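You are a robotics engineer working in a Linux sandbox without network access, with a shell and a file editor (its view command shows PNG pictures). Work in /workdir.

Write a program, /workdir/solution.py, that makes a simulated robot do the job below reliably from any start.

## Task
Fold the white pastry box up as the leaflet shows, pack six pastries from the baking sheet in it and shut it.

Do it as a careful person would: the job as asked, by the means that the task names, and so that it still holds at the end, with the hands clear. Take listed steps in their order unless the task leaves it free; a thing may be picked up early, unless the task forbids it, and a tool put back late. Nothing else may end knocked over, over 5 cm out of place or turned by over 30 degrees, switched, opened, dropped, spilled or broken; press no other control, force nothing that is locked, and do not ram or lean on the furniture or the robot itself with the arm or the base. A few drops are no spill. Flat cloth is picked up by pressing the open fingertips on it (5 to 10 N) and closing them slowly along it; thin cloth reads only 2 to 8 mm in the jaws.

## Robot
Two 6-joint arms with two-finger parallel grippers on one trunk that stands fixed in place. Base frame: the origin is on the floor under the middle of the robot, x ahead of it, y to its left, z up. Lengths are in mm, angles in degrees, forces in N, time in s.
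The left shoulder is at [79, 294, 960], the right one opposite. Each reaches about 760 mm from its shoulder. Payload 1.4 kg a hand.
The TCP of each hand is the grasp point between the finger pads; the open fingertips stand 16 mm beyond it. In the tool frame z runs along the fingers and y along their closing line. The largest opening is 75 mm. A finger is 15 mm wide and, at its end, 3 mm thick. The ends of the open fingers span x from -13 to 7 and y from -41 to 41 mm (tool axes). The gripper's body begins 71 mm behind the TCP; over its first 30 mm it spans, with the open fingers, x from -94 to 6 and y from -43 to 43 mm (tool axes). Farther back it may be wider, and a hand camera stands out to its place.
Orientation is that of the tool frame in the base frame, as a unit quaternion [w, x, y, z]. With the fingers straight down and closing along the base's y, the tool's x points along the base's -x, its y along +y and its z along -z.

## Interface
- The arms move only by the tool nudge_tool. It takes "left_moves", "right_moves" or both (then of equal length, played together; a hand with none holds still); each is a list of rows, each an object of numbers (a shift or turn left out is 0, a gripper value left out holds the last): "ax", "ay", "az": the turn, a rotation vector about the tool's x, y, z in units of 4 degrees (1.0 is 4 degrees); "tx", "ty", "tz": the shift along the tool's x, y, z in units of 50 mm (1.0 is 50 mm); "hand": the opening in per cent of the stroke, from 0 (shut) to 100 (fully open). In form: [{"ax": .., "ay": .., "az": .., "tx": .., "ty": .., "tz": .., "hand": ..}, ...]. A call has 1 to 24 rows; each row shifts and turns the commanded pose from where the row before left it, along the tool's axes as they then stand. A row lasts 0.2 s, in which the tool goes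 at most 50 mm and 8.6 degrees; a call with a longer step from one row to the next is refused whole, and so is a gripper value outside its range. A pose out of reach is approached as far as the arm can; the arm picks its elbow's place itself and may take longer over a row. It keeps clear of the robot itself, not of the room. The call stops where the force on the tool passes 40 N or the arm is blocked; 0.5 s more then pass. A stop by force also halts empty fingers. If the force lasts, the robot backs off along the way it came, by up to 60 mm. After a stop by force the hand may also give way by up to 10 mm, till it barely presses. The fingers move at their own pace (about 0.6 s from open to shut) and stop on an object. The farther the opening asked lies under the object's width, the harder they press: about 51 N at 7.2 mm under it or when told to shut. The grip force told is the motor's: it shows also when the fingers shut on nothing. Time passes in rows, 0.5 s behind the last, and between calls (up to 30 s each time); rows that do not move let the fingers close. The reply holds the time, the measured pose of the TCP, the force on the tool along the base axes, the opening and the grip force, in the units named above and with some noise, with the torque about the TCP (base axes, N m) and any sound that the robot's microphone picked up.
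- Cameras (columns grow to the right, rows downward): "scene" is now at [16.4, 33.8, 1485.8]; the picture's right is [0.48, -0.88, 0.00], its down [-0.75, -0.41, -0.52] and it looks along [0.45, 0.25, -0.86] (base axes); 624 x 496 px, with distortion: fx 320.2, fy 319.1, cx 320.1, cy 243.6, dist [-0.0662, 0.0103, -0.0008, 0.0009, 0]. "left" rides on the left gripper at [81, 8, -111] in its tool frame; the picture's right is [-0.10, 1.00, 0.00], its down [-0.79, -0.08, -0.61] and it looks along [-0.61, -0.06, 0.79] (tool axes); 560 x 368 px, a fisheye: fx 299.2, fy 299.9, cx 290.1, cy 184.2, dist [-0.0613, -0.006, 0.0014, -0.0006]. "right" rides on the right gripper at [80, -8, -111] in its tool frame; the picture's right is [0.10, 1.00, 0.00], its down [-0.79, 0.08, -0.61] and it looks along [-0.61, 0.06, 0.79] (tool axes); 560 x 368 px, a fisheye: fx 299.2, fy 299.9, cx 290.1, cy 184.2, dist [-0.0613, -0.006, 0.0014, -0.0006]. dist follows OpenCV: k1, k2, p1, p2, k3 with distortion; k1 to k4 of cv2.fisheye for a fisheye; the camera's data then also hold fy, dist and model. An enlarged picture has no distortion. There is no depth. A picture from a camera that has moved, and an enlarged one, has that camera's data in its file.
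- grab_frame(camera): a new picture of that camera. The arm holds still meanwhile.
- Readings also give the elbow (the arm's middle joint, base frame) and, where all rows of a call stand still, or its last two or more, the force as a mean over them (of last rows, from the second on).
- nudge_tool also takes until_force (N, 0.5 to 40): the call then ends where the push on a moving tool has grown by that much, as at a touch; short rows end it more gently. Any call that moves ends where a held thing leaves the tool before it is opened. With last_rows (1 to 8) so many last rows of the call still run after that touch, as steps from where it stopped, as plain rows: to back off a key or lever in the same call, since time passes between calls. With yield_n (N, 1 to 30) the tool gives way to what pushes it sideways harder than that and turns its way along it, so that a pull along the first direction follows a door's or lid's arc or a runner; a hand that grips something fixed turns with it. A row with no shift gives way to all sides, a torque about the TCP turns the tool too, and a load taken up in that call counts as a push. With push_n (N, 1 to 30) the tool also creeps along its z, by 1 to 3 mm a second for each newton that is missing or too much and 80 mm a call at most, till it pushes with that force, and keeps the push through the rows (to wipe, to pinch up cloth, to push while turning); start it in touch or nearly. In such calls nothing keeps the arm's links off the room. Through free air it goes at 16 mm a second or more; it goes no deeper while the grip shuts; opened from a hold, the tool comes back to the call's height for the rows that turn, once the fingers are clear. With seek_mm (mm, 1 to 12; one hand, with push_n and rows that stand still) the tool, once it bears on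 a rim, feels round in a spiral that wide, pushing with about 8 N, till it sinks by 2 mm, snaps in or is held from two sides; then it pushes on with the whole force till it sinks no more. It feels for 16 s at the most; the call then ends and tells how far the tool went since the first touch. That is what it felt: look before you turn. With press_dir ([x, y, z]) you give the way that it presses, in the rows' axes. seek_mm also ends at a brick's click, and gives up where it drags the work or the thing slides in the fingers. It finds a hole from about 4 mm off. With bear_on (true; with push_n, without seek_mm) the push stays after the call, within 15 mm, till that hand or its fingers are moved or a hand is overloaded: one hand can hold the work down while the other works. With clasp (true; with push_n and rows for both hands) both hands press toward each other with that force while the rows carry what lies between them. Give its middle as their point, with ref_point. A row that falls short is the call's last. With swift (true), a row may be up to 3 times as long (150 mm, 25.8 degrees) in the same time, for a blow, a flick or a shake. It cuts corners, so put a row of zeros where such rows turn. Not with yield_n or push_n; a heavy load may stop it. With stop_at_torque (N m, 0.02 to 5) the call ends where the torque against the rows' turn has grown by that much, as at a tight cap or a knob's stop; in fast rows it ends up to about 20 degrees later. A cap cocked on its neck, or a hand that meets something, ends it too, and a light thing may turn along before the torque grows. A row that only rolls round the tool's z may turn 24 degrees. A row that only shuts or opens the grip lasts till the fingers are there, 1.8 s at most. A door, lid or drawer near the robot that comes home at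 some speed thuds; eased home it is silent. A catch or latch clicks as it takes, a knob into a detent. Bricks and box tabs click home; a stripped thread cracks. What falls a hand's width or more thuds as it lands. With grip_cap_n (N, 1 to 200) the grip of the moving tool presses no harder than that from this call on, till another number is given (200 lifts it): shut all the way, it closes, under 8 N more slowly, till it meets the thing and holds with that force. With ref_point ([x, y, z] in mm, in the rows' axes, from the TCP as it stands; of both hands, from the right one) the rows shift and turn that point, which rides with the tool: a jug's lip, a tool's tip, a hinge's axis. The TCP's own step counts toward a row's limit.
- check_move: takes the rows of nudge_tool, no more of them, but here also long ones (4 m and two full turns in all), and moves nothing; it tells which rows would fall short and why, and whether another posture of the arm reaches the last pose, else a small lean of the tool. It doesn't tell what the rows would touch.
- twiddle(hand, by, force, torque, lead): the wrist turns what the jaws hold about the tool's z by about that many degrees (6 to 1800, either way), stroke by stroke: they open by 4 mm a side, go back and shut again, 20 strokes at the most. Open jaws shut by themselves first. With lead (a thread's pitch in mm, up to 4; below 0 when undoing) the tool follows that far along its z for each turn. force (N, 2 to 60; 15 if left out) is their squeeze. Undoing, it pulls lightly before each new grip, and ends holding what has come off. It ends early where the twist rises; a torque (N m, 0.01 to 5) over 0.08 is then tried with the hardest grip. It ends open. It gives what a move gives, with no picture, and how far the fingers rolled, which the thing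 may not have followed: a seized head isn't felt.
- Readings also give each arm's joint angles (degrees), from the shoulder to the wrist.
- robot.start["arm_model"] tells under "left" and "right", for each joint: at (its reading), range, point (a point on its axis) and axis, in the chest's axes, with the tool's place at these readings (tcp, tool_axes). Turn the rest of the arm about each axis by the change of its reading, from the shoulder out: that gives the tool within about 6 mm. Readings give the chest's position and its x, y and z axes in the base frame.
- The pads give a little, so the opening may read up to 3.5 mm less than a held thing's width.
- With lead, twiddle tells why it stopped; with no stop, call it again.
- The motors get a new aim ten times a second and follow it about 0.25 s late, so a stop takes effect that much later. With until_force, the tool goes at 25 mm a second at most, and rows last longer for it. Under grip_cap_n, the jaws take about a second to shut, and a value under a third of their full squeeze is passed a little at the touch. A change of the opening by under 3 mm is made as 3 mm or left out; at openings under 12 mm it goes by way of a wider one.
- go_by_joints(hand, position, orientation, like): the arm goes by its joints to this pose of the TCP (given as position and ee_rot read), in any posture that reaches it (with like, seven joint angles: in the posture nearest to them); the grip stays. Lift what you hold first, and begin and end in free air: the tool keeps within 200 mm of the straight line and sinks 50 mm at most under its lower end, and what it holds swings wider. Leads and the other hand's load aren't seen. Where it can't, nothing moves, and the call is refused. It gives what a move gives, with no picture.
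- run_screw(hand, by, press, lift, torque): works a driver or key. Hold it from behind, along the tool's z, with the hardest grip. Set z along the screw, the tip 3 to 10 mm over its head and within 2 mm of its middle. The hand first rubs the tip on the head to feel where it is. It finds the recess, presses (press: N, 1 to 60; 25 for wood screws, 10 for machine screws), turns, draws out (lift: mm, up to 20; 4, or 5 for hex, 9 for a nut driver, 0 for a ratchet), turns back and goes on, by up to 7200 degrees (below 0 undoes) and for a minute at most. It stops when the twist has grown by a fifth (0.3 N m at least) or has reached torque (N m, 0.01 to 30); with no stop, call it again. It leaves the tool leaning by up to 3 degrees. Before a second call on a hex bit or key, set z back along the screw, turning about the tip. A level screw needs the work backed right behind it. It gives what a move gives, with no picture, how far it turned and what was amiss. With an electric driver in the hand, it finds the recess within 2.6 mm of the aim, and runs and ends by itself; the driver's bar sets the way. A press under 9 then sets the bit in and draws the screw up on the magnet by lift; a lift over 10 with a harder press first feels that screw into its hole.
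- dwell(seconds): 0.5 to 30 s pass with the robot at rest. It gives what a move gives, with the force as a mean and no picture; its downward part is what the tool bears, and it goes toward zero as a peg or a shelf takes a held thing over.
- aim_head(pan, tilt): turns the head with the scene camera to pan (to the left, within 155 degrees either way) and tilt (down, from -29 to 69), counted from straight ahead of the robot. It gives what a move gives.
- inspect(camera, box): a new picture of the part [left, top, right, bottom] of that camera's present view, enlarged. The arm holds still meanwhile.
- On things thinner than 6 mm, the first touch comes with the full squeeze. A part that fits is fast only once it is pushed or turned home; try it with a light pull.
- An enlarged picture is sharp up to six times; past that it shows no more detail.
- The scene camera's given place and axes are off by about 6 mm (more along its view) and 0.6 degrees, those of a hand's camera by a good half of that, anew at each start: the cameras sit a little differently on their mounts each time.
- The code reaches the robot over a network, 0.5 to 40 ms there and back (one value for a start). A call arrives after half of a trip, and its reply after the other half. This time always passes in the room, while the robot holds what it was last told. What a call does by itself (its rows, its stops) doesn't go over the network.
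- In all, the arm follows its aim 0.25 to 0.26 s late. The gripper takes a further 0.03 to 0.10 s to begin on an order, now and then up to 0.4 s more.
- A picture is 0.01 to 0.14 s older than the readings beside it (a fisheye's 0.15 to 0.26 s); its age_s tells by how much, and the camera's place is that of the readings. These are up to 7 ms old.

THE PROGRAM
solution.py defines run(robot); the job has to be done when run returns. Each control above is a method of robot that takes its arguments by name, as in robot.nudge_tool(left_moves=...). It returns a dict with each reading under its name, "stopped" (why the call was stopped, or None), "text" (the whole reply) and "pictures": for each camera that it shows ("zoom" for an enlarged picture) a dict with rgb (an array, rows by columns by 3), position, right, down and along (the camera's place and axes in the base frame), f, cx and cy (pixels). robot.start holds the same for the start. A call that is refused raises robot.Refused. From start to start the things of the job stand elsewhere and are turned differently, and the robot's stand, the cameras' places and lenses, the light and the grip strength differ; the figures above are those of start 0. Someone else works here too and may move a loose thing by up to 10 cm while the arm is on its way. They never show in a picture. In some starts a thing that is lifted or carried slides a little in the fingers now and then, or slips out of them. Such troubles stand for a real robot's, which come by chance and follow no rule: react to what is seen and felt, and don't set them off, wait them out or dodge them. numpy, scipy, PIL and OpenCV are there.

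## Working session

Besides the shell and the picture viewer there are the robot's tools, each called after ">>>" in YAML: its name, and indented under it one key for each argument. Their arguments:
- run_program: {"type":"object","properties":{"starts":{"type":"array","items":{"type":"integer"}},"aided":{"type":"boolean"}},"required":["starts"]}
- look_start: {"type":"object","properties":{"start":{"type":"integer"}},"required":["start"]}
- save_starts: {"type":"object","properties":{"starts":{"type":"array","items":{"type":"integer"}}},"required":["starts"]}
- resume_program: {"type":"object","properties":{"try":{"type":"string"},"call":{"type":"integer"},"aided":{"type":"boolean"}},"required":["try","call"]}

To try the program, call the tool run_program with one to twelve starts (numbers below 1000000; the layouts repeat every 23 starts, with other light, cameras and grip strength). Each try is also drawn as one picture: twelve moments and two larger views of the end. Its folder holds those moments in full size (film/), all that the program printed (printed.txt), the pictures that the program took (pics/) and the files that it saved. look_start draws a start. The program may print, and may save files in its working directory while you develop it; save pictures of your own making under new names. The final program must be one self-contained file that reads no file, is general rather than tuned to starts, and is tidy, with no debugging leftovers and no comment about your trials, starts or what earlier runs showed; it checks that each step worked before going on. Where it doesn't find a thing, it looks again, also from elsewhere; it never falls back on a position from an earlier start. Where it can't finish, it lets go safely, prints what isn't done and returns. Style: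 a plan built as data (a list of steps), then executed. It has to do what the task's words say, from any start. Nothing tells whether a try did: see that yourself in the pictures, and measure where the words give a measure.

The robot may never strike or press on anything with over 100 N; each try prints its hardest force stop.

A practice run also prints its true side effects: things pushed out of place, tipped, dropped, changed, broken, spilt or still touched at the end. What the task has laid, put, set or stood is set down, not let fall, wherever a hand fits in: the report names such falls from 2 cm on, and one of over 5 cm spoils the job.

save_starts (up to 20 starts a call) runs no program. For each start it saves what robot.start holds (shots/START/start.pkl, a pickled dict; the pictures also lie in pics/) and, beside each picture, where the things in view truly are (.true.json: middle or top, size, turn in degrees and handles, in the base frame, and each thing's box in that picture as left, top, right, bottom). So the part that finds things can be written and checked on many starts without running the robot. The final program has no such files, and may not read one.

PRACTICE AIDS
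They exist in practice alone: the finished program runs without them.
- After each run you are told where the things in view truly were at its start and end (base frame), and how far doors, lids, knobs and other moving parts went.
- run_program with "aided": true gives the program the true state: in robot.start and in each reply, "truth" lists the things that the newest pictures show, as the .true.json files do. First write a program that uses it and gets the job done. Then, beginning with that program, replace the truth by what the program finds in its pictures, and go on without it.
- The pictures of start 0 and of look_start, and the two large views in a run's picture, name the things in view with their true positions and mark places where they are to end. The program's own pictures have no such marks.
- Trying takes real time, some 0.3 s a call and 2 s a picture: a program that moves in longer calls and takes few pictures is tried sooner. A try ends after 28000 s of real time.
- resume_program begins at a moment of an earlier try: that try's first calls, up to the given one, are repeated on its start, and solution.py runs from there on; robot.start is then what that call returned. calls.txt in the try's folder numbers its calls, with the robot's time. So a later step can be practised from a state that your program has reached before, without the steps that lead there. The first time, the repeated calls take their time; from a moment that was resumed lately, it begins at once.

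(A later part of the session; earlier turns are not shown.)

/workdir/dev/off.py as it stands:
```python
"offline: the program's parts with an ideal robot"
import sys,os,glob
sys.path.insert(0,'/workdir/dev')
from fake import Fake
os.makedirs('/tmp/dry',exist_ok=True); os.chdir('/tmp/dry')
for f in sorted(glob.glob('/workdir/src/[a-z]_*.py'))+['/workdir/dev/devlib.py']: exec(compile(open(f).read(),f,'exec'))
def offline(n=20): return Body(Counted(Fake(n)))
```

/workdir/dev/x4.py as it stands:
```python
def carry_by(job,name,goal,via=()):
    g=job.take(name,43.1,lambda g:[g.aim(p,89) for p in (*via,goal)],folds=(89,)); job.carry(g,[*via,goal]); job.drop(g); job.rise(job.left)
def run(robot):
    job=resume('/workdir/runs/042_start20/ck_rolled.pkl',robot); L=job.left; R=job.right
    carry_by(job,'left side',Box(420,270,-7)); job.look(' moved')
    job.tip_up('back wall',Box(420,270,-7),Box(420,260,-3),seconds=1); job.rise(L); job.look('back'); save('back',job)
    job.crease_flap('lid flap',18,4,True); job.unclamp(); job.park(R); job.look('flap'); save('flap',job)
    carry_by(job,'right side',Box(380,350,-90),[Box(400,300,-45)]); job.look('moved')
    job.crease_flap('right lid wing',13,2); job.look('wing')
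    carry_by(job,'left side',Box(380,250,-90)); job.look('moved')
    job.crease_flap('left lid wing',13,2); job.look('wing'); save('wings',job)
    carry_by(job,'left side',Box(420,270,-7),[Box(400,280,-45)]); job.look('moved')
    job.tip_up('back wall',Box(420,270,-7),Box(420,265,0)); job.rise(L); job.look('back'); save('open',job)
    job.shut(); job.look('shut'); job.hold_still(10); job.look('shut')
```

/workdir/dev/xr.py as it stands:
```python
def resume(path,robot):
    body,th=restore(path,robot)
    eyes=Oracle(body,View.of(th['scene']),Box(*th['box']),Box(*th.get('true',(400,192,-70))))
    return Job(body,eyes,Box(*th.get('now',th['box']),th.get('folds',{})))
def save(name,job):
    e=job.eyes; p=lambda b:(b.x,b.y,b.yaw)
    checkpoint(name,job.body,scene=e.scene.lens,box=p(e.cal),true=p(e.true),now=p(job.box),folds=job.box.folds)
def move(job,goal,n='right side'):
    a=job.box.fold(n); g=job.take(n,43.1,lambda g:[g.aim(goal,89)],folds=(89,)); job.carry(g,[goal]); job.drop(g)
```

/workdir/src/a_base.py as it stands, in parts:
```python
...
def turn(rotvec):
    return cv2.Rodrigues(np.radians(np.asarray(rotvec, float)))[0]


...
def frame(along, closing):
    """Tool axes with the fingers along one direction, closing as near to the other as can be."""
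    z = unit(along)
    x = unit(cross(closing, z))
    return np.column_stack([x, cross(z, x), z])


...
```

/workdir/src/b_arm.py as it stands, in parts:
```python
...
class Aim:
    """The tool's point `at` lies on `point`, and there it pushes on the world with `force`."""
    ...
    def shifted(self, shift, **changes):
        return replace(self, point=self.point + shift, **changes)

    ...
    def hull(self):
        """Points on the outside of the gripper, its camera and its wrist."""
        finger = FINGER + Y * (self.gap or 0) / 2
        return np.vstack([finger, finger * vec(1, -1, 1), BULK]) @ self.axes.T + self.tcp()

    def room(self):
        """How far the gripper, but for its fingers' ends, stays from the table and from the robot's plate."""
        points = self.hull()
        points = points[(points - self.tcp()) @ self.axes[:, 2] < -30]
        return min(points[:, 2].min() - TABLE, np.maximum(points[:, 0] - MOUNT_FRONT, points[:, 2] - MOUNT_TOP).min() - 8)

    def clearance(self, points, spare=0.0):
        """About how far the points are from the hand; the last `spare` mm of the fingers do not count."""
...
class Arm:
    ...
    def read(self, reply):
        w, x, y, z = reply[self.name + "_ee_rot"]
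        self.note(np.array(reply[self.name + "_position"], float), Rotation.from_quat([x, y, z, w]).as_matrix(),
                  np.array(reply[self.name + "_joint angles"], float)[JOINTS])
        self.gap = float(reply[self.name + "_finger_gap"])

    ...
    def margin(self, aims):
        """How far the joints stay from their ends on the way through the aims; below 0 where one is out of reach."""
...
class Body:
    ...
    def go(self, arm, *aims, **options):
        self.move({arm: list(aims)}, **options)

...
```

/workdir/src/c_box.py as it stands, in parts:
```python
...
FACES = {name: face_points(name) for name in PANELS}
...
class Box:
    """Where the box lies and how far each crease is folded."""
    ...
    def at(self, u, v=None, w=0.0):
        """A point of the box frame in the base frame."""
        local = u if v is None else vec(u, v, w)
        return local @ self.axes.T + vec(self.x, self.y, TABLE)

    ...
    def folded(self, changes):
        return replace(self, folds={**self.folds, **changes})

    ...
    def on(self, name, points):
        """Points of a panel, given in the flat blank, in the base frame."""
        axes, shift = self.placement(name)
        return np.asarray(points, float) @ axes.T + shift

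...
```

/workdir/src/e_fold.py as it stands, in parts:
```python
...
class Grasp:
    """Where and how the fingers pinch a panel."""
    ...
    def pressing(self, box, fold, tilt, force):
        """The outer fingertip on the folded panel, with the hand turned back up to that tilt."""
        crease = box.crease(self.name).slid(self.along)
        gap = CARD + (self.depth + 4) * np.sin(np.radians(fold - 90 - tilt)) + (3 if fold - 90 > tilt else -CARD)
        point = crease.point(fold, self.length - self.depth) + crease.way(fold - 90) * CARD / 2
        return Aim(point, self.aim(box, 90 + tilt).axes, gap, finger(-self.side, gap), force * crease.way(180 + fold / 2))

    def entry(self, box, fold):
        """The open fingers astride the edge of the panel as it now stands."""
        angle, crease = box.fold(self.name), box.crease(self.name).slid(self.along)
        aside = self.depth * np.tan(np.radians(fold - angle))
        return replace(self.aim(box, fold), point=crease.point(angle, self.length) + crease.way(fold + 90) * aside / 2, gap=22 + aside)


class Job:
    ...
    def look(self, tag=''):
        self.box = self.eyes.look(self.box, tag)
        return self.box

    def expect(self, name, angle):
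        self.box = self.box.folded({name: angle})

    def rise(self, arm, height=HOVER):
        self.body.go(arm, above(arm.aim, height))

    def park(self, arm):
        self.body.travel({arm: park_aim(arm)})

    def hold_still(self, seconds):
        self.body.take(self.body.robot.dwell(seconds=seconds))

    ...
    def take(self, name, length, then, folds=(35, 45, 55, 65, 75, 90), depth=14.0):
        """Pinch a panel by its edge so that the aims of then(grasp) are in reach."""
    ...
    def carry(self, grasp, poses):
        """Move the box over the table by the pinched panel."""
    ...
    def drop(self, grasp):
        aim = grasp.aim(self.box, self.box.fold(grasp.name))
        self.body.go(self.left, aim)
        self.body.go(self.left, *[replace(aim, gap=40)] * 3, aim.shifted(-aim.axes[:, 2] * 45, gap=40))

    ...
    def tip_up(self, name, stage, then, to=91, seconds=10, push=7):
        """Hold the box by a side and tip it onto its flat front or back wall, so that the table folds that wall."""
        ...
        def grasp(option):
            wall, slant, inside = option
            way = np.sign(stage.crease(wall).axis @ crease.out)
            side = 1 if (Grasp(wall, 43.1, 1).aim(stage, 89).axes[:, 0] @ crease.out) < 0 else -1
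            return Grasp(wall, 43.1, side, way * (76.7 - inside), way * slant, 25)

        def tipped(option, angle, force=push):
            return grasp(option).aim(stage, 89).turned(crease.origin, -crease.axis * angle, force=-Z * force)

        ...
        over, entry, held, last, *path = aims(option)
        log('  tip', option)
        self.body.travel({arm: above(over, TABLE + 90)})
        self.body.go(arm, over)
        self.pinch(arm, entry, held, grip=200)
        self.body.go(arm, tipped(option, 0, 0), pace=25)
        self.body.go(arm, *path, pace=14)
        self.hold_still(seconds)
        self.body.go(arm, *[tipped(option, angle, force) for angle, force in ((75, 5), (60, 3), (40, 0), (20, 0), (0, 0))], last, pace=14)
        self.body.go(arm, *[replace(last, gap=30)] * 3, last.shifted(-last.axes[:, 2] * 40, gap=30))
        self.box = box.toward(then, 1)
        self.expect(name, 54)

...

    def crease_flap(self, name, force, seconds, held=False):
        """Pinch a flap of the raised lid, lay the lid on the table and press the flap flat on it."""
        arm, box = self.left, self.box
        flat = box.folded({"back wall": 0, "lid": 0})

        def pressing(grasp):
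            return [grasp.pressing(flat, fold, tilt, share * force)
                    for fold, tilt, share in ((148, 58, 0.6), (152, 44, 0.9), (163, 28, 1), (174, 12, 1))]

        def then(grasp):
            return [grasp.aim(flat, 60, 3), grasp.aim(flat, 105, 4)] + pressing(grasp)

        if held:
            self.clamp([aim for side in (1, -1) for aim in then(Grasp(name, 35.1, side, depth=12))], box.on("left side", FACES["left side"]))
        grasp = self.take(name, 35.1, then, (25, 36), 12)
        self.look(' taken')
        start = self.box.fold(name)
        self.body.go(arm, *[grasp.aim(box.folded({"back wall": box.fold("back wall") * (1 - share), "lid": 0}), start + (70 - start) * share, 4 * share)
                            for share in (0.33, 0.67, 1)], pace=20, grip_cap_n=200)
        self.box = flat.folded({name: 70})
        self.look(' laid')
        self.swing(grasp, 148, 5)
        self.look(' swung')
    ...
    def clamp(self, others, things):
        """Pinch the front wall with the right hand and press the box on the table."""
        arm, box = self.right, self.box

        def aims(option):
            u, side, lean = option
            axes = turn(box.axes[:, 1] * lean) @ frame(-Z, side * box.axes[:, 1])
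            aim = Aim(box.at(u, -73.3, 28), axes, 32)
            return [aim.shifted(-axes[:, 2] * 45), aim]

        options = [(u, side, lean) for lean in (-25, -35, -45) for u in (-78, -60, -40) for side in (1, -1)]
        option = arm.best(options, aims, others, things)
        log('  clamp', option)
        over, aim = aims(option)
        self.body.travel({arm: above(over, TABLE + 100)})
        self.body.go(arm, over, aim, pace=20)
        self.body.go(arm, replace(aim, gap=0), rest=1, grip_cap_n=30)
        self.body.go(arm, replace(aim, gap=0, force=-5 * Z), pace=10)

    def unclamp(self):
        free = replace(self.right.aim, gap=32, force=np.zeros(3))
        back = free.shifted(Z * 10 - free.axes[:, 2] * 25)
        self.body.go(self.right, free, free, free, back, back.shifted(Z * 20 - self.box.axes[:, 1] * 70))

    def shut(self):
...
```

View /workdir/start0/pics/000_scene.png

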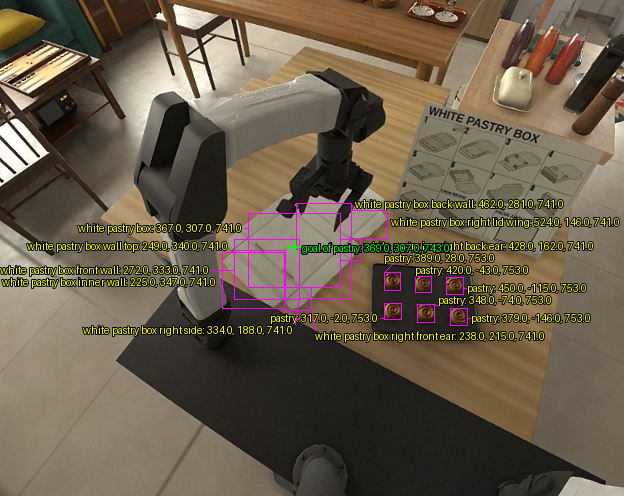

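```bash
cd /workdir; cat > dev/f8.py <<'E'
exec(open('/workdir/dev/off.py').read()); b=offline()
L,R=b.arms
F={'left side':90,'right side':90,'front wall':90,'wall top':80,'inner wall':99,'left back ear':89,'right back ear':89,'left front ear':89,'right front ear':89}
for pose in [(420,260,-3),(420,250,0),(420,250,5),(420,250,15),(400,230,0),(400,200,0),(380,200,0),(420,200,0),(420,200,10),(450,220,10)]:
    box=Box(*pose,F); flat=box
    name='lid flap'
    def then(grasp):
        return [grasp.aim(flat, 60, 3), grasp.aim(flat, 105, 4)]+[grasp.pressing(flat, fold, tilt, share * 18) for fold, tilt, share in ((148, 58, 0.6), (152, 44, 0.9), (163, 28, 1), (174, 12, 1))]
    lm=[round(L.margin(then(Grasp(name,35.1,s,depth=12)))) for s in (1,-1)]
    out=[]
    for lean in (-15,-25,-35,-45):
      for u in (-78,-60,-40,0,40):
        for side in (1,-1):
            axes = turn(box.axes[:, 1] * lean) @ frame(-Z, side * box.axes[:, 1])
            aim = Aim(box.at(u, -73.3, 28), axes, 32); aims=[aim.shifted(-axes[:, 2] * 45), aim]
            m=R.margin(aims)
            if m>3: out.append((lean,u,side,round(m),round(min(a.clearance(box.on("left side", FACES["left side"])) for a in aims))))
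    print(pose,lm,out)
E
python3 dev/f8.py
```

```text
(420, 260, -3) [-1, -1] [(-15, -78, -1, 10, -2), (-15, -60, -1, 8, 6), (-25, -78, -1, 12, -2), (-25, -60, -1, 9, -2), (-25, -40, -1, 7, 3), (-25, 0, -1, 3, 13), (-35, -40, 1, 22, 33), (-35, -40, -1, 8, -6), (-35, 0, -1, 3, -8), (-45, 0, 1, 31, 35)]
(420, 250, 0) [-1, -1] [(-15, -78, -1, 5, -2), (-15, -60, -1, 3, 6), (-25, -78, -1, 7, -2), (-25, -60, 1, 20, 25), (-25, -60, -1, 5, -2), (-35, -40, 1, 35, 33), (-35, -40, -1, 3, -6), (-35, 0, 1, 15, 46), (-45, 0, 1, 46, 35), (-45, 40, 1, 28, 6)]
(420, 250, 5) [-1, 7] [(-25, -78, 1, 31, 8), (-25, -60, 1, 28, 25), (-35, -40, 1, 43, 33), (-35, 0, 1, 28, 46), (-45, -40, 1, 49, 26), (-45, 0, 1, 51, 35), (-45, 40, 1, 34, 6)]
(420, 250, 15) [-1, 23] [(-25, -78, 1, 40, 8), (-25, -60, 1, 37, 25), (-25, -40, 1, 29, 41), (-35, -60, 1, 56, 19), (-35, -40, 1, 54, 33), (-35, 0, 1, 35, 46), (-45, -60, 1, 55, 12), (-45, -40, 1, 56, 26), (-45, 0, 1, 55, 35), (-45, 40, 1, 39, 6)]
(400, 230, 0) [-1, 8] [(-15, -78, 1, 20, 12), (-15, -78, -1, 7, -2), (-15, -60, 1, 16, 30), (-15, -60, -1, 5, 6), (-25, -60, -1, 6, -2), (-25, -40, 1, 30, 41), (-25, -40, -1, 4, 3), (-25, 0, 1, 23, 60), (-35, 0, 1, 41, 46), (-35, 40, 1, 32, 23), (-45, 0, 1, 48, 35), (-45, 40, 1, 50, 6)]
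(400, 200, 0) [-1, 15] [(-15, -78, 1, 29, 12), (-15, -78, -1, 5, -2), (-15, -60, 1, 27, 30), (-15, -60, -1, 3, 6), (-15, -40, 1, 24, 49), (-15, 0, 1, 10, 76), (-25, -60, -1, 5, -2), (-25, -40, 1, 38, 41), (-25, 0, 1, 34, 60), (-25, 40, 1, 27, 43), (-35, 0, 1, 49, 46), (-35, 40, 1, 46, 23), (-45, 0, 1, 48, 35), (-45, 40, 1, 50, 6)]
(380, 200, 0) [-1, 18] [(-15, -78, -1, 8, -2), (-15, -60, 1, 29, 30), (-15, -60, -1, 6, 6), (-15, -40, 1, 27, 49), (-15, -40, -1, 3, 15), (-15, 0, 1, 20, 76), (-25, -40, -1, 5, 3), (-25, 0, 1, 37, 60), (-25, 40, 1, 32, 43), (-35, 0, 1, 49, 46), (-35, 40, 1, 48, 23), (-45, 40, 1, 49, 6)]
(420, 200, 0) [-1, 11] [(-15, -78, 1, 27, 12), (-15, -60, 1, 24, 30), (-15, -40, 1, 20, 49), (-25, -78, -1, 5, -2), (-25, -60, 1, 38, 25), (-25, -40, 1, 37, 41), (-25, 0, 1, 32, 60), (-35, -40, 1, 49, 33), (-35, 0, 1, 48, 46), (-35, 40, 1, 44, 23), (-45, 0, 1, 49, 35), (-45, 40, 1, 51, 6)]
(420, 200, 10) [-1, 26] [(-15, -78, 1, 32, 12), (-15, -60, 1, 29, 30), (-15, -40, 1, 24, 49), (-25, -78, 1, 47, 8), (-25, -60, 1, 46, 25), (-25, -40, 1, 44, 41), (-25, 0, 1, 37, 60), (-35, -60, 1, 61, 19), (-35, -40, 1, 60, 33), (-35, 0, 1, 57, 46), (-35, 40, 1, 46, 23), (-45, -40, 1, 54, 26), (-45, 0, 1, 56, 35), (-45, 40, 1, 58, 6)]
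(450, 220, 10) [-1, 18] [(-15, -78, 1, 20, 12), (-25, -78, 1, 41, 8), (-25, -60, 1, 39, 25), (-25, -40, 1, 34, 41), (-35, -78, 1, 57, 4), (-35, -60, 1, 56, 19), (-35, -40, 1, 54, 33), (-35, 0, 1, 42, 46), (-45, -78, 1, 53, -1), (-45, -60, 1, 54, 12), (-45, -40, 1, 55, 26), (-45, 0, 1, 57, 35), (-45, 40, 1, 45, 6)]
```

```bash
cd /workdir; python3 - <<'E'
import re
s=open('src/e_fold.py').read()
s=s.replace("for lean in (-25, -35, -45) for u in (-78, -60, -40) for side in (1, -1)]","for lean in (-25, -35, -45) for u in (-60, -40, -78, 0) for side in (1, -1)]")
open('src/e_fold.py','w').write(s)
s=open('dev/x4.py').read()
s=s.replace("Box(420,260,-3)","Box(420,245,12)").replace("Box(420,265,0)","Box(420,245,8)")
open('dev/x4.py','w').write(s)
E
dev/mk xr.py x4.py; python3 dev/fake.py 20 2>&1 | tail -4; cut -c1-200 /tmp/dry/log.txt
```

```text
built
  File "<string>", line 1234, in run
  File "<string>", line 950, in tip_up
  File "<string>", line 334, in best
Failed: the left hand cannot reach [318. 279. 816.]
  take (Grasp(name='left side', length=43.1, side=1, along=0, slant=0, depth=14.0), 89.9)
  pinch 2.5 [-2.7  1.4 -3.4] [-0.3 -0.8  2.5]
look  moved
```

```bash
cd /workdir; cat > dev/x4.py <<'E'
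def carry_by(job,name,goal,via=()):
    g=job.take(name,43.1,lambda g:[g.aim(p,89) for p in (*via,goal)],folds=(89,)); job.carry(g,[*via,goal]); job.drop(g); job.rise(job.left)
def run(robot):
    job=resume('/workdir/runs/042_start20/ck_rolled.pkl',robot); L=job.left; R=job.right
    carry_by(job,'left side',Box(420,270,-7)); job.look(' moved')
    job.tip_up('back wall',Box(420,270,-7),Box(420,260,-3),seconds=1); job.rise(L); job.look('back'); 
    carry_by(job,'right side',Box(420,245,12)); job.look(' moved'); save('back',job)
    job.crease_flap('lid flap',18,4,True); job.unclamp(); job.park(R); job.look('flap'); save('flap',job)
    carry_by(job,'right side',Box(380,350,-90),[Box(400,300,-45)]); job.look('moved')
    job.crease_flap('right lid wing',13,2); job.look('wing')
    carry_by(job,'left side',Box(380,250,-90)); job.look('moved')
    job.crease_flap('left lid wing',13,2); job.look('wing'); save('wings',job)
    carry_by(job,'left side',Box(420,270,-7),[Box(400,280,-45)]); job.look('moved')
    job.tip_up('back wall',Box(420,270,-7),Box(420,260,-3)); job.rise(L); job.look('back')
    carry_by(job,'left side',Box(420,245,8)); job.look(' moved'); save('open',job)
    job.shut(); job.look('shut'); job.hold_still(10); job.look('shut')
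E
dev/mk xr.py x4.py; python3 dev/fake.py 20 2>&1 | tail -4; cut -c1-160 /tmp/dry/log.txt | grep -v '^look'
```

```text
built
  File "<string>", line 1073, in crease_flap
  File "<string>", line 1105, in clamp
  File "<string>", line 334, in best
Failed: the right hand cannot reach [358. 157. 809.]
  take (Grasp(name='left side', length=43.1, side=1, along=0, slant=0, depth=14.0), 89.9)
  pinch 2.5 [-2.7  1.4 -3.4] [-0.3 -0.8  2.5]
  tip ('left side', 38, 56)
  !! call 10: hands 553 table 104 plate 14
  pinch 2.5 [-2.5  2.1 -1.7] [-0.4 -1.2  2. ]
  take (Grasp(name='right side', length=43.1, side=1, along=0, slant=0, depth=14.0), 90.0)
  pinch 2.5 [-2.7  0.8 -5.6] [-0.1  0.5  1.5]
CHECKPOINT back call 289
```

```bash
cd /workdir; cat > dev/f9.py <<'E'
exec(open('/workdir/dev/off.py').read()); b=offline()
L,R=b.arms
F={'left side':90,'right side':90,'front wall':90,'wall top':80,'inner wall':99,'left back ear':89,'right back ear':89,'left front ear':89,'right front ear':89}
box=Box(420,245,12,F); flat=box; name='lid flap'
def then(grasp):
    return [grasp.aim(flat, 60, 3), grasp.aim(flat, 105, 4)]+[grasp.pressing(flat, fold, tilt, share * 18) for fold, tilt, share in ((148, 58, 0.6), (152, 44, 0.9), (163, 28, 1), (174, 12, 1))]
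for s in (1,-1):
  oth=then(Grasp(name,35.1,s,depth=12))
  for lean in (-25,-35,-45):
      for u in (-78,-60,-40,0):
            axes = turn(box.axes[:, 1] * lean) @ frame(-Z, box.axes[:, 1])
            aim = Aim(box.at(u, -73.3, 28), axes, 32); aims=[aim.shifted(-axes[:, 2] * 45), aim]
            print(s,lean,u,round(R.margin(aims)),[round(cKDTree(o.hull()).query(aim.hull())[0].min()) for o in oth], round(aim.room()))
E
python3 dev/f9.py
```

```text
1 -25 -78 39 [306, 184, 12, 31, 94, 166] 38
1 -25 -60 36 [306, 184, 4, 28, 93, 166] 56
1 -25 -40 32 [306, 178, 12, 27, 94, 164] 72
1 -25 0 -1 [306, 167, 13, 31, 82, 154] 72
1 -35 -78 -1 [306, 189, 7, 38, 102, 171] 24
1 -35 -60 54 [306, 185, 10, 32, 96, 168] 42
1 -35 -40 52 [306, 184, 4, 29, 93, 166] 62
1 -35 0 38 [306, 182, 7, 28, 94, 166] 64
1 -45 -78 -1 [306, 198, 8, 49, 116, 179] 16
1 -45 -60 -1 [306, 193, 10, 43, 110, 175] 34
1 -45 -40 54 [306, 188, 6, 34, 101, 170] 36
1 -45 0 56 [306, 185, 14, 27, 95, 167] 36
-1 -25 -78 39 [308, 204, 41, 72, 126, 184] 38
-1 -25 -60 36 [307, 202, 23, 60, 118, 183] 56
-1 -25 -40 32 [307, 194, 4, 47, 110, 177] 72
-1 -25 0 -1 [306, 185, 6, 35, 96, 167] 72
-1 -35 -78 -1 [311, 207, 56, 89, 143, 188] 24
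-1 -35 -60 54 [309, 204, 42, 76, 134, 185] 42
-1 -35 -40 52 [308, 203, 24, 61, 122, 183] 62
-1 -35 0 38 [306, 191, 17, 42, 107, 174] 64
-1 -45 -78 -1 [315, 213, 75, 104, 155, 194] 16
-1 -45 -60 -1 [312, 208, 58, 90, 146, 189] 34
-1 -45 -40 54 [309, 205, 42, 76, 137, 185] 36
-1 -45 0 56 [306, 200, 8, 53, 120, 180] 36
```

```bash
cd /workdir; python3 - <<'E'
s=open('src/e_fold.py').read()
s=s.replace("""self.clamp([aim for side in (1, -1) for aim in then(Grasp(name, 35.1, side, depth=12))], box""","""self.clamp(then(Grasp(name, 35.1, -1, depth=12)), box""")
open('src/e_fold.py','w').write(s)
E
dev/mk xr.py x4.py; python3 dev/fake.py 20 2>&1 | tail -4; cut -c1-160 /tmp/dry/log.txt | grep -v '^look' | tail -n +8
```

```text
built
  File "<string>", line 1138, in shut
  File "<string>", line 1105, in clamp
  File "<string>", line 334, in best
Failed: the right hand cannot reach [352. 161. 809.]
CHECKPOINT back call 289
  clamp (-60, 1, -35)
  take (Grasp(name='lid flap', length=35.1, side=-1, along=0, slant=20, depth=12), 25)
  pinch 2.5 [-3.6 -2.7 -0.2] [ 0.4  0.  -0.1]
  !! call 38: hands 4 table 18 plate 43
  !! call 39: hands 4 table 19 plate 43
    0.0 2.5 [-1.1 -1.2 -2.2] [-0.5 -0.5  0.3]
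  !! call 40: hands 7 table 22 plate 43
    10.7 10.7 [-5.9 -2.4 -4.6] [0.3 0.1 0.4]
    17.1 17.1 [ 0.1 -2.8 -0.9] [ 0.4  0.8 -0.8]
    21.0 21.0 [-0.7 -1.1  0.6] [ 0.5  0.8 -2. ]
CHECKPOINT flap call 308
  take (Grasp(name='right side', length=43.1, side=1, along=0, slant=0, depth=14.0), 90.0)
  pinch 2.5 [-2.5 -2.7 -5.6] [-0.3  0.7  2. ]
  take (Grasp(name='right lid wing', length=35.1, side=1, along=0, slant=-20, depth=12), 36)
  pinch 2.5 [0.2 1.5 1.2] [-0.6 -0.3  0.3]
    0.0 2.5 [-3.9 -0.2 -2.4] [ 0.6 -0.2 -0.2]
    10.7 10.7 [-1.4 -1.4 -4. ] [-0.1 -0.4  0.5]
    17.1 17.1 [-1.3 -2.5 -3.7] [ 0.1 -0.3  0.3]
    21.0 21.0 [-0.4 -3.3 -2.8] [ 0.2 -0.2 -0. ]
  take (Grasp(name='left side', length=43.1, side=-1, along=0, slant=0, depth=14.0), 89.9)
  pinch 2.5 [-3.6  0.9 -4.6] [ 0.4 -0.6  2.4]
  take (Grasp(name='left lid wing', length=35.1, side=-1, along=0, slant=20, depth=12), 36)
  !! call 76: hands 874 table 6 plate 104
  !! call 77: hands 886 table 6 plate 104
  pinch 2.5 [ 0.2 -1.5  1.2] [-0.6  0.3  0.3]
    0.0 2.5 [ 3.9 -0.2 -2.4] [-0.6 -0.3 -0.1]
    10.7 10.7 [ 1.4 -1.4 -4. ] [ 0.2 -0.4  0.5]
    17.1 17.1 [ 1.4 -2.5 -3.7] [-0.  -0.3  0.4]
    21.0 21.0 [ 0.5 -3.3 -2.8] [-0.2 -0.3  0.1]
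CHECKPOINT wings call 350
  take (Grasp(name='left side', length=43.1, side=-1, along=0, slant=0, depth=14.0), 89.9)
  pinch 2.5 [-3.1 -0.2 -4.4] [0.3 0.  2.6]
  tip ('left side', 38, 56)
  pinch 2.5 [-2.5  2.1 -1.7] [-0.4 -1.2  2. ]
  take (Grasp(name='left side', length=43.1, side=1, along=0, slant=0, depth=14.0), 89.9)
  pinch 2.5 [-3.2  1.  -3.7] [-0.2 -0.7  3.6]
CHECKPOINT open call 378
  shut (0, 1, -15)
```

```bash
cd /workdir; cat > dev/f9.py <<'E'
exec(open('/workdir/dev/off.py').read()); b=offline()
L,R=b.arms
F={'left side':90,'right side':90,'front wall':90,'wall top':80,'inner wall':99,'left back ear':89,'right back ear':89,'left front ear':89,'right front ear':89}
name='lid flap'
for pose in [(420,245,12),(420,220,5),(400,200,0),(420,200,10)]:
 for bw in (22,50):
  box=Box(*pose,{**F,'back wall':bw}); flat=box.folded({'back wall':0})
  def then(grasp):
    return [grasp.aim(flat, 60, 3), grasp.aim(flat, 105, 4)]+[grasp.pressing(flat, fold, tilt, share * 18) for fold, tilt, share in ((148, 58, 0.6), (152, 44, 0.9), (163, 28, 1), (174, 12, 1))]
  axes = turn(box.axes[:, 1] * -35) @ frame(-Z, box.axes[:, 1]); ca = Aim(box.at(-60, -73.3, 28), axes, 32)
  out=[]
  for fold in (0,12,25,36):
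   for slant in (0,20,-20):
    for along in (0,42,-42):
      g=Grasp(name,35.1,-1,along,slant,12); e=g.entry(box,fold); A=[e.shifted(-e.axes[:,2]*30),e,g.aim(box,fold)]
      m=L.margin(A+then(g))
      if m>3: out.append((fold,slant,along,round(m),round(min(cKDTree(o.hull()).query(ca.hull())[0].min() for o in then(g)))))
  print(pose,bw,round(R.margin([ca])),out)
E
python3 dev/f9.py
```

```text
(420, 245, 12) 22 58 [(25, 20, 0, 19, 6), (25, 20, 42, 16, 14), (36, 0, -42, 8, 4), (36, 20, 0, 31, 6), (36, 20, 42, 29, 14)]
(420, 245, 12) 50 58 [(0, 20, 0, 18, 6), (0, 20, 42, 18, 14), (12, 0, -42, 4, 4), (12, 20, 0, 27, 6), (12, 20, 42, 26, 14), (25, 0, 0, 7, 42), (25, 0, -42, 11, 4), (25, 20, 0, 32, 6), (25, 20, 42, 32, 14), (36, 0, 0, 12, 42), (36, 0, 42, 6, 78), (36, 0, -42, 16, 4), (36, 20, 0, 32, 6), (36, 20, 42, 32, 14)]
(420, 220, 5) 22 56 [(25, 20, 0, 14, 6), (25, 20, 42, 10, 14), (25, 20, -42, 15, 6), (36, 0, -42, 4, 4), (36, 20, 0, 27, 6), (36, 20, 42, 25, 14), (36, 20, -42, 28, 6)]
(420, 220, 5) 50 56 [(0, 20, 0, 15, 6), (0, 20, 42, 13, 14), (0, 20, -42, 15, 6), (12, 20, 0, 24, 6), (12, 20, 42, 22, 14), (12, 20, -42, 24, 6), (25, 0, 0, 4, 42), (25, 0, -42, 9, 4), (25, 20, 0, 32, 6), (25, 20, 42, 30, 14), (25, 20, -42, 32, 6), (36, 0, 0, 10, 42), (36, 0, -42, 15, 4), (36, 20, 0, 33, 6), (36, 20, 42, 34, 14), (36, 20, -42, 33, 6)]
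(400, 200, 0) 22 -1 [(25, 20, 0, 12, 6), (25, 20, 42, 8, 14), (25, 20, -42, 13, 6), (36, 0, -42, 3, 4), (36, 20, 0, 26, 6), (36, 20, 42, 23, 14), (36, 20, -42, 27, 6)]
(400, 200, 0) 50 -1 [(0, 20, 0, 13, 6), (0, 20, 42, 11, 14), (0, 20, -42, 12, 6), (12, 20, 0, 23, 6), (12, 20, 42, 21, 14), (12, 20, -42, 22, 6), (25, 0, 0, 4, 42), (25, 0, -42, 9, 4), (25, 20, 0, 31, 6), (25, 20, 42, 30, 14), (25, 20, -42, 30, 6), (36, 0, 0, 11, 42), (36, 0, 42, 4, 78), (36, 0, -42, 15, 4), (36, 20, 0, 34, 6), (36, 20, 42, 35, 14), (36, 20, -42, 30, 6)]
(420, 200, 10) 22 62 [(12, 20, 0, 10, 6), (12, 20, 42, 8, 14), (25, 20, 0, 26, 6), (25, 20, 42, 25, 14), (36, 0, 0, 9, 42), (36, 0, -42, 14, 4), (36, 20, 0, 30, 6), (36, 20, 42, 30, 14), (36, 20, -42, 29, 6)]
(420, 200, 10) 50 62 [(0, 20, 0, 25, 6), (0, 20, 42, 24, 14), (0, 20, -42, 23, 6), (12, 0, 0, 4, 42), (12, 0, -42, 8, 4), (12, 20, 0, 30, 6), (12, 20, 42, 30, 14), (12, 20, -42, 29, 6), (25, 0, 0, 10, 42), (25, 0, 42, 4, 78), (25, 0, -42, 14, 4), (25, 20, 0, 30, 6), (25, 20, 42, 30, 14), (25, 20, -42, 29, 6), (36, 0, 0, 14, 42), (36, 0, 42, 8, 78), (36, 0, -42, 17, 4), (36, 20, 0, 30, 6), (36, 20, 42, 30, 14), (36, 20, -42, 29, 6)]
```

```bash
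cd /workdir; python3 - <<'E'
s=open('src/e_fold.py').read()
s=s.replace("""self.body.go(arm, *[tipped(option, angle, force) for angle, force in ((75, 5), (60, 3), (40, 0), (20, 0), (0, 0))], last, pace=14)""",
"""self.body.go(arm, *[tipped(option, share * to, force) for share, force in ((0.82, 5), (0.66, 3), (0.44, 0), (0.22, 0), (0, 0))], last, pace=14)""")
s=s.replace("self.expect(name, 54)","self.expect(name, 0.55 * to)")
s=s.replace("""        if held:
            self.clamp(then(Grasp(name, 35.1, -1, depth=12)), box.on("left side", FACES["left side"]))
""","").replace("seconds, held=False):","seconds):")
open('src/e_fold.py','w').write(s)
s=open('dev/x4.py').read()
s=s.replace("seconds=1)","to=48,seconds=1)").replace("18,4,True); job.unclamp(); job.park(R);","18,4);")
s=s.replace("    job.shut(); job.look('shut'); job.hold_still(10); job.look('shut')\n","")
open('dev/x4.py','w').write(s)
E
dev/mk xr.py x4.py; python3 dev/fake.py 20 2>&1 | tail -4; grep '!!' /tmp/dry/log.txt
```

```text
built
dry ok 107 calls 583 rows 170 s; cpu 2.1
  !! call 10: hands 553 table 104 plate 14
  !! call 70: hands 874 table 6 plate 104
  !! call 71: hands 886 table 6 plate 104
```

>>> resume_program:
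  try: "042_start20"
  call: 261
  aided: true

```text
start 20: the program ran to its end; ended at 716 s after 162 calls; force stops 0; side effects: none; picture: runs/043_start20/film.png
truly, at the start (base frame, mm): white pastry box middle [400.0, 192.0, 741.0], turned -70.0 degrees; pastry middle [473.0, -276.0, 753.0], turned -50.0 degrees; white pastry box inside top [402.0, 192.0, 743.0], turned -70.0 degrees; pastry middle [435.0, -173.0, 753.0], turned -81.0 degrees; pastry middle [539.0, -135.0, 753.0], turned -74.0 degrees; pastry middle [468.0, -102.0, 753.0], turned 19.0 degrees; pastry middle [402.0, -243.0, 753.0], turned 92.0 degrees; pastry middle [506.0, -205.0, 753.0], turned 41.0 degrees; white pastry box inner wall middle [261.0, 142.0, 741.0], turned to -0.0 degrees (shut 90.0, open 0.0); white pastry box wall top middle [284.0, 150.0, 741.0], turned to -0.0 degrees (shut 90.0, open 0.0); white pastry box front wall middle [307.0, 159.0, 741.0], turned to -0.0 degrees (shut 90.0, open 0.0); white pastry box right front ear middle [347.0, 42.0, 741.0], turned to 0.0 degrees (shut 90.0, open 0.0); white pastry box right side middle [441.0, 76.0, 741.0], turned to 0.0 degrees (shut 90.0, open 0.0); white pastry box left front ear middle [264.0, 274.0, 741.0], turned to -0.0 degrees (shut 90.0, open 0.0); white pastry box left side middle [359.0, 308.0, 741.0], turned to 0.0 degrees (shut 90.0, open 0.0); white pastry box back wall middle [493.0, 225.0, 741.0], turned to -0.0 degrees (shut 90.0, open 0.0)
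truly, at the end (base frame, mm): white pastry box middle [415.0, 251.0, 741.0], turned 9.0 degrees; pastry middle [473.0, -276.0, 753.0], turned -50.0 degrees; white pastry box inside top [414.0, 253.0, 743.0], turned 9.0 degrees; pastry middle [435.0, -173.0, 753.0], turned -81.0 degrees; pastry middle [539.0, -135.0, 753.0], turned -74.0 degrees; pastry middle [468.0, -102.0, 753.0], turned 19.0 degrees; pastry middle [402.0, -243.0, 753.0], turned 92.0 degrees; pastry middle [506.0, -205.0, 753.0], turned 41.0 degrees; white pastry box left side middle [314.0, 236.0, 763.0], turned to 88.6 degrees (shut 90.0, open 0.0); white pastry box left back ear middle [326.0, 312.0, 763.0], turned to 88.1 degrees (shut 90.0, open 0.0); white pastry box left front ear middle [352.0, 167.0, 764.0], turned to 89.5 degrees (shut 90.0, open 0.0); white pastry box wall top middle [426.0, 179.0, 785.0], turned to 80.2 degrees (shut 90.0, open 0.0); white pastry box inner wall middle [426.0, 183.0, 765.0], turned to 98.7 degrees (shut 90.0, open 0.0); white pastry box front wall middle [427.0, 176.0, 763.0], turned to 89.4 degrees (shut 90.0, open 0.0); white pastry box left lid wing middle [288.0, 404.0, 814.0], turned to 72.8 degrees (shut 90.0, open 0.0); white pastry box back wall middle [400.0, 346.0, 752.0], turned to 30.0 degrees (shut 90.0, open 0.0)
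truly, parts that move: white pastry box inner wall turns from 90 (shut) to 0 (open) degrees: -0 at the start, -0 to 110.1 on the way, 98.7 at the end; white pastry box wall top turns from 90 (shut) to 0 (open) degrees: -0 at the start, -0.1 to 98.1 on the way, 80.2 at the end; white pastry box front wall turns from 90 (shut) to 0 (open) degrees: -0 at the start, -1.8 to 90.8 on the way, 89.4 at the end; white pastry box right front ear turns from 90 (shut) to 0 (open) degrees: 0 at the start, -27.8 to 148.7 on the way, 89.6 at the end; white pastry box right side turns from 90 (shut) to 0 (open) degrees: 0 at the start, 0 to 148.1 on the way, 90.1 at the end; white pastry box left front ear turns from 90 (shut) to 0 (open) degrees: -0 at the start, -29.6 to 148.3 on the way, 89.5 at the end; white pastry box left side turns from 90 (shut) to 0 (open) degrees: 0 at the start, 0 to 148.6 on the way, 88.6 at the end; white pastry box back wall turns from 90 (shut) to 0 (open) degrees: -0 at the start, -1 to 75.1 on the way, 30 at the end
```

```bash
cd /workdir; cut -c1-190 $(ls -d runs/*|tail -1)/log.txt | sed -E 's/ (rs|ls|rfe|rbe|lfe|lbe|fw|wt|iw)\??=[0-9]+//g'
```

```text
  take (Grasp(name='left side', length=43.1, side=1, along=0, slant=0, depth=14.0), 89.9)
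  pinch 2.5 [-3.6  2.3 -4.1] [-0.6 -1.   3.7]
[270 511s]  moved: [417.7 268.1  -7.3] tilt 0
  tip ('left side', 38, 56)
  pinch 2.1 [-3.3  1.6 -2.8] [-0.6 -1.4  2.7]
[285 534s] back: [419.9 258.9  -3.3] tilt 0 bw=18
  take (Grasp(name='right side', length=43.1, side=1, along=0, slant=0, depth=14.0), 90.0)
  pinch 2.5 [-2.3  0.5 -4.1] [-0.2  0.2  1.3]
[294 546s]  moved: [419.  245.2  11.4] tilt 0 bw=18
CHECKPOINT back call 294
  take (Grasp(name='lid flap', length=35.1, side=-1, along=0, slant=35, depth=12), 25)
  pinch 2.5 [-0.6 -5.1  2.2] [-0.   0.8 -1. ]
[299 557s]  taken: [419.3 244.1  11.3] tilt 0 bw=18 lf=19
[301 558s]  laid: [416.  243.9  10.5] tilt 17 bw=17 lf=68
[303 562s]  swung: [408.8 229.9   7.7] tilt 6 bw=16 lf=151
    0.0 2.1 [  2.2 -12.    0. ] [  2.3   4.7 -14.6]
[305 564s]  press: [402.7 229.4   7.3] tilt 16 bw=16 lf=148
    10.7 9.9 [ 1.6 -6.3  2.6] [  0.3   0.  -19.5]
[307 565s]  press: [402.7 229.4   7.3] tilt 16 bw=16 lf=141
SHORT ["left hand out of reach, approached as far as the arm can: row 3 (row 3: the arm would meet the robot's body; short by 8.0 mm and 6.0 degrees)"]
    17.1 16.3 [ 3.8  1.6 10.3] [  5.    4.5 -35.6]
[309 567s]  press: [402.7 229.4   7.3] tilt 16 bw=16 lf=121
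SHORT ["left hand out of reach, approached as far as the arm can: row 1 (row 1: the arm would meet the robot's body; short by 5.0 mm and 5.0 degrees)"]
    21.0 18.2 [ 4.1  3.6 17. ] [ 25.9  31.1 -83.6]
[311 568s]  press: [402.7 229.4   7.3] tilt 16 bw=16 lf=118
[313 573s]  held: [402.7 229.4   7.3] tilt 16 bw=16 lf=118
[318 576s] flap: [404.6 192.1   2.7] tilt 0 bw=18 lf=81
CHECKPOINT flap call 318
  take (Grasp(name='right side', length=43.1, side=1, along=0, slant=0, depth=14.0), 90.0)
ASTRAY left [-21.5   4.2 -10.1  12.2 -20.    2.2]
  pinch 2.3 [ 2.8 -2.5  0.9] [ 0.2  0.1 -0.2]
[329 594s] moved: [385.4 347.4 -89.9] tilt 0 bw=18 lf?=81
  take (Grasp(name='right lid wing', length=35.1, side=1, along=0, slant=-20, depth=12), 36)
  pinch 4.0 [1.8 2.  5.3] [ 0.4 -0.3 -1.3]
[334 602s]  taken: [383.3 351.  -90.3] tilt 3 bw=15 lf=81 rlw=17
[336 605s]  laid: [383.6 350.9 -89.5] tilt 15 bw=15 lf=81 rlw=67
[338 608s]  swung: [377.5 348.4 -88.9] tilt 15 bw=16 l=10 lf=81 rlw=145
    0.0 1.9 [-11.4   5.    1.9] [ 0.5  1.3 -8.1]
[340 609s]  press: [387.8 353.2 -90.3] tilt 16 bw=16 lf=81 rlw=147
    10.7 10.1 [-9.1  5.4  0.4] [ -1.4   0.2 -12.1]
[342 610s]  press: [387.8 353.2 -90.3] tilt 16 bw=16 lf=81 rlw=156
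    17.1 16.7 [1.  5.4 5.8] [ -2.1  -0.3 -13.8]
[344 612s]  press: [387.8 353.2 -90.3] tilt 16 bw=16 lf=81 rlw=142
    21.0 19.9 [8.2 5.5 6.9] [ -1.9  -0.3 -14.2]
[346 613s]  press: [387.8 353.2 -90.3] tilt 16 bw=16 lf=81 rlw=141
[348 616s]  held: [387.8 353.2 -90.3] tilt 16 bw=16 lf=81 rlw=141
[353 619s] wing: [383.5 352.  -87.6] tilt 0 bw=16 lf=81 rlw=82
  take (Grasp(name='left side', length=43.1, side=-1, along=0, slant=0, depth=14.0), 89.7)
ASTRAY left [-0.2 -1.6  2.4 -1.2 -0.2 -0.3]
  pinch 2.3 [-1.   2.   1.8] [-0.2 -0.2 -0.2]
[364 631s] moved: [378.4 251.3 -89.8] tilt 0 bw=16 lf?=81 rlw?=82
  take (Grasp(name='left lid wing', length=35.1, side=-1, along=0, slant=20, depth=12), 36)
  pinch 2.3 [ 0.1 -2.4  8.3] [ 0.2  0.1 -1.7]
[369 640s]  taken: [375.4 247.2 -89.7] tilt 4 bw=15 llw=29 lf=81 rlw=82
[371 642s]  laid: [372.7 251.7 -91.6] tilt 13 bw=15 llw=68 l=-3 lf=81 rlw=82
[373 645s]  swung: [356.2 250.1 -92.4] tilt 14 bw=15 llw=146 l=6 lf=81 rlw=82
    0.0 2.1 [ 8.9 -0.7  0.6] [-0.2  0.6 -7.1]
[375 646s]  press: [373.5 238.2 -89.7] tilt 15 bw=15 llw=146 lf=81 rlw=82
    10.7 11.0 [ 6.6 -0.2  1.9] [  1.3  -0.4 -11.3]
[377 648s]  press: [373.5 238.2 -89.7] tilt 15 bw=15 llw=147 lf=81 rlw=82
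    17.1 16.9 [-3.1 -0.3  6.4] [  1.8  -0.5 -13.7]
[379 649s]  press: [373.5 238.2 -89.7] tilt 15 bw=15 llw=130 lf=81 rlw=82
    21.0 20.5 [-10.   -0.2   7. ] [  1.3  -0.9 -13.6]
[381 650s]  press: [373.5 238.2 -89.7] tilt 15 bw=15 llw=117 lf=81 rlw=82
[383 652s]  held: [373.5 238.2 -89.7] tilt 15 bw=15 llw=116 lf=81 rlw=82
[388 656s] wing: [370.4 238.4 -92.2] tilt 0 bw=16 llw=79 lf=81 rlw=82
CHECKPOINT wings call 388
  take (Grasp(name='left side', length=43.1, side=-1, along=0, slant=0, depth=14.0), 89.7)
  pinch 2.3 [-3.2  0.1  1.3] [-0.3  0.2  0.2]
[399 671s] moved: [419.3 272.2  -7.1] tilt 0 bw=16 llw=79 lf?=81 rlw?=82
  tip ('left side', 38, 56)
  pinch 2.1 [-2.9  3.1  1.7] [-0.5 -0.6  0.5]
[413 700s] back: [421.9 257.7  -3.1] tilt 0 bw=30 llw=73 lf?=81 rlw?=82
  take (Grasp(name='left side', length=43.1, side=1, along=0, slant=0, depth=14.0), 89)
  pinch 2.3 [-1.9  2.2  0.7] [-0.3 -0.2  0.5]
[423 716s]  moved: [420.6 244.5   7.9] tilt 0 bw=30 llw=73 lf?=81 rlw?=82
CHECKPOINT open call 423
```

```bash
cd /workdir; ls runs/043_start20/pics | grep png | tr '\n' ' ' | cut -c1-1500; echo; sed -n '1,3p;44,52p' runs/043_start20/calls.txt | cut -c1-200
```

```text
306_zoom.png 315_zoom.png 329_zoom.png 330_zoom.png 331_zoom.png 341_zoom.png 346_zoom.png 348_zoom.png 350_zoom.png 352_zoom.png 354_zoom.png 356_zoom.png 358_zoom.png 360_zoom.png 364_zoom.png 365_zoom.png 366_zoom.png 375_zoom.png 376_zoom.png 377_zoom.png 382_zoom.png 384_zoom.png 387_zoom.png 389_zoom.png 391_zoom.png 393_zoom.png 395_zoom.png 397_zoom.png 400_zoom.png 401_zoom.png 402_zoom.png 411_zoom.png 412_zoom.png 413_zoom.png 418_zoom.png 421_zoom.png 423_zoom.png 425_zoom.png 427_zoom.png 429_zoom.png 431_zoom.png 433_zoom.png 436_zoom.png 437_zoom.png 438_zoom.png 447_zoom.png 448_zoom.png 449_zoom.png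 462_zoom.png 463_zoom.png 464_zoom.png 475_zoom.png 

1 3.8 s nudge_tool
2 5.0 s aim_head
3 7.9 s nudge_tool
44 72.9 s nudge_tool
45 73.8 s nudge_tool
46 76.4 s nudge_tool
47 77.5 s nudge_tool
48 79.7 s nudge_tool
49 79.7 s inspect
50 82.3 s dwell
51 83.8 s nudge_tool
52 84.8 s nudge_tool
```

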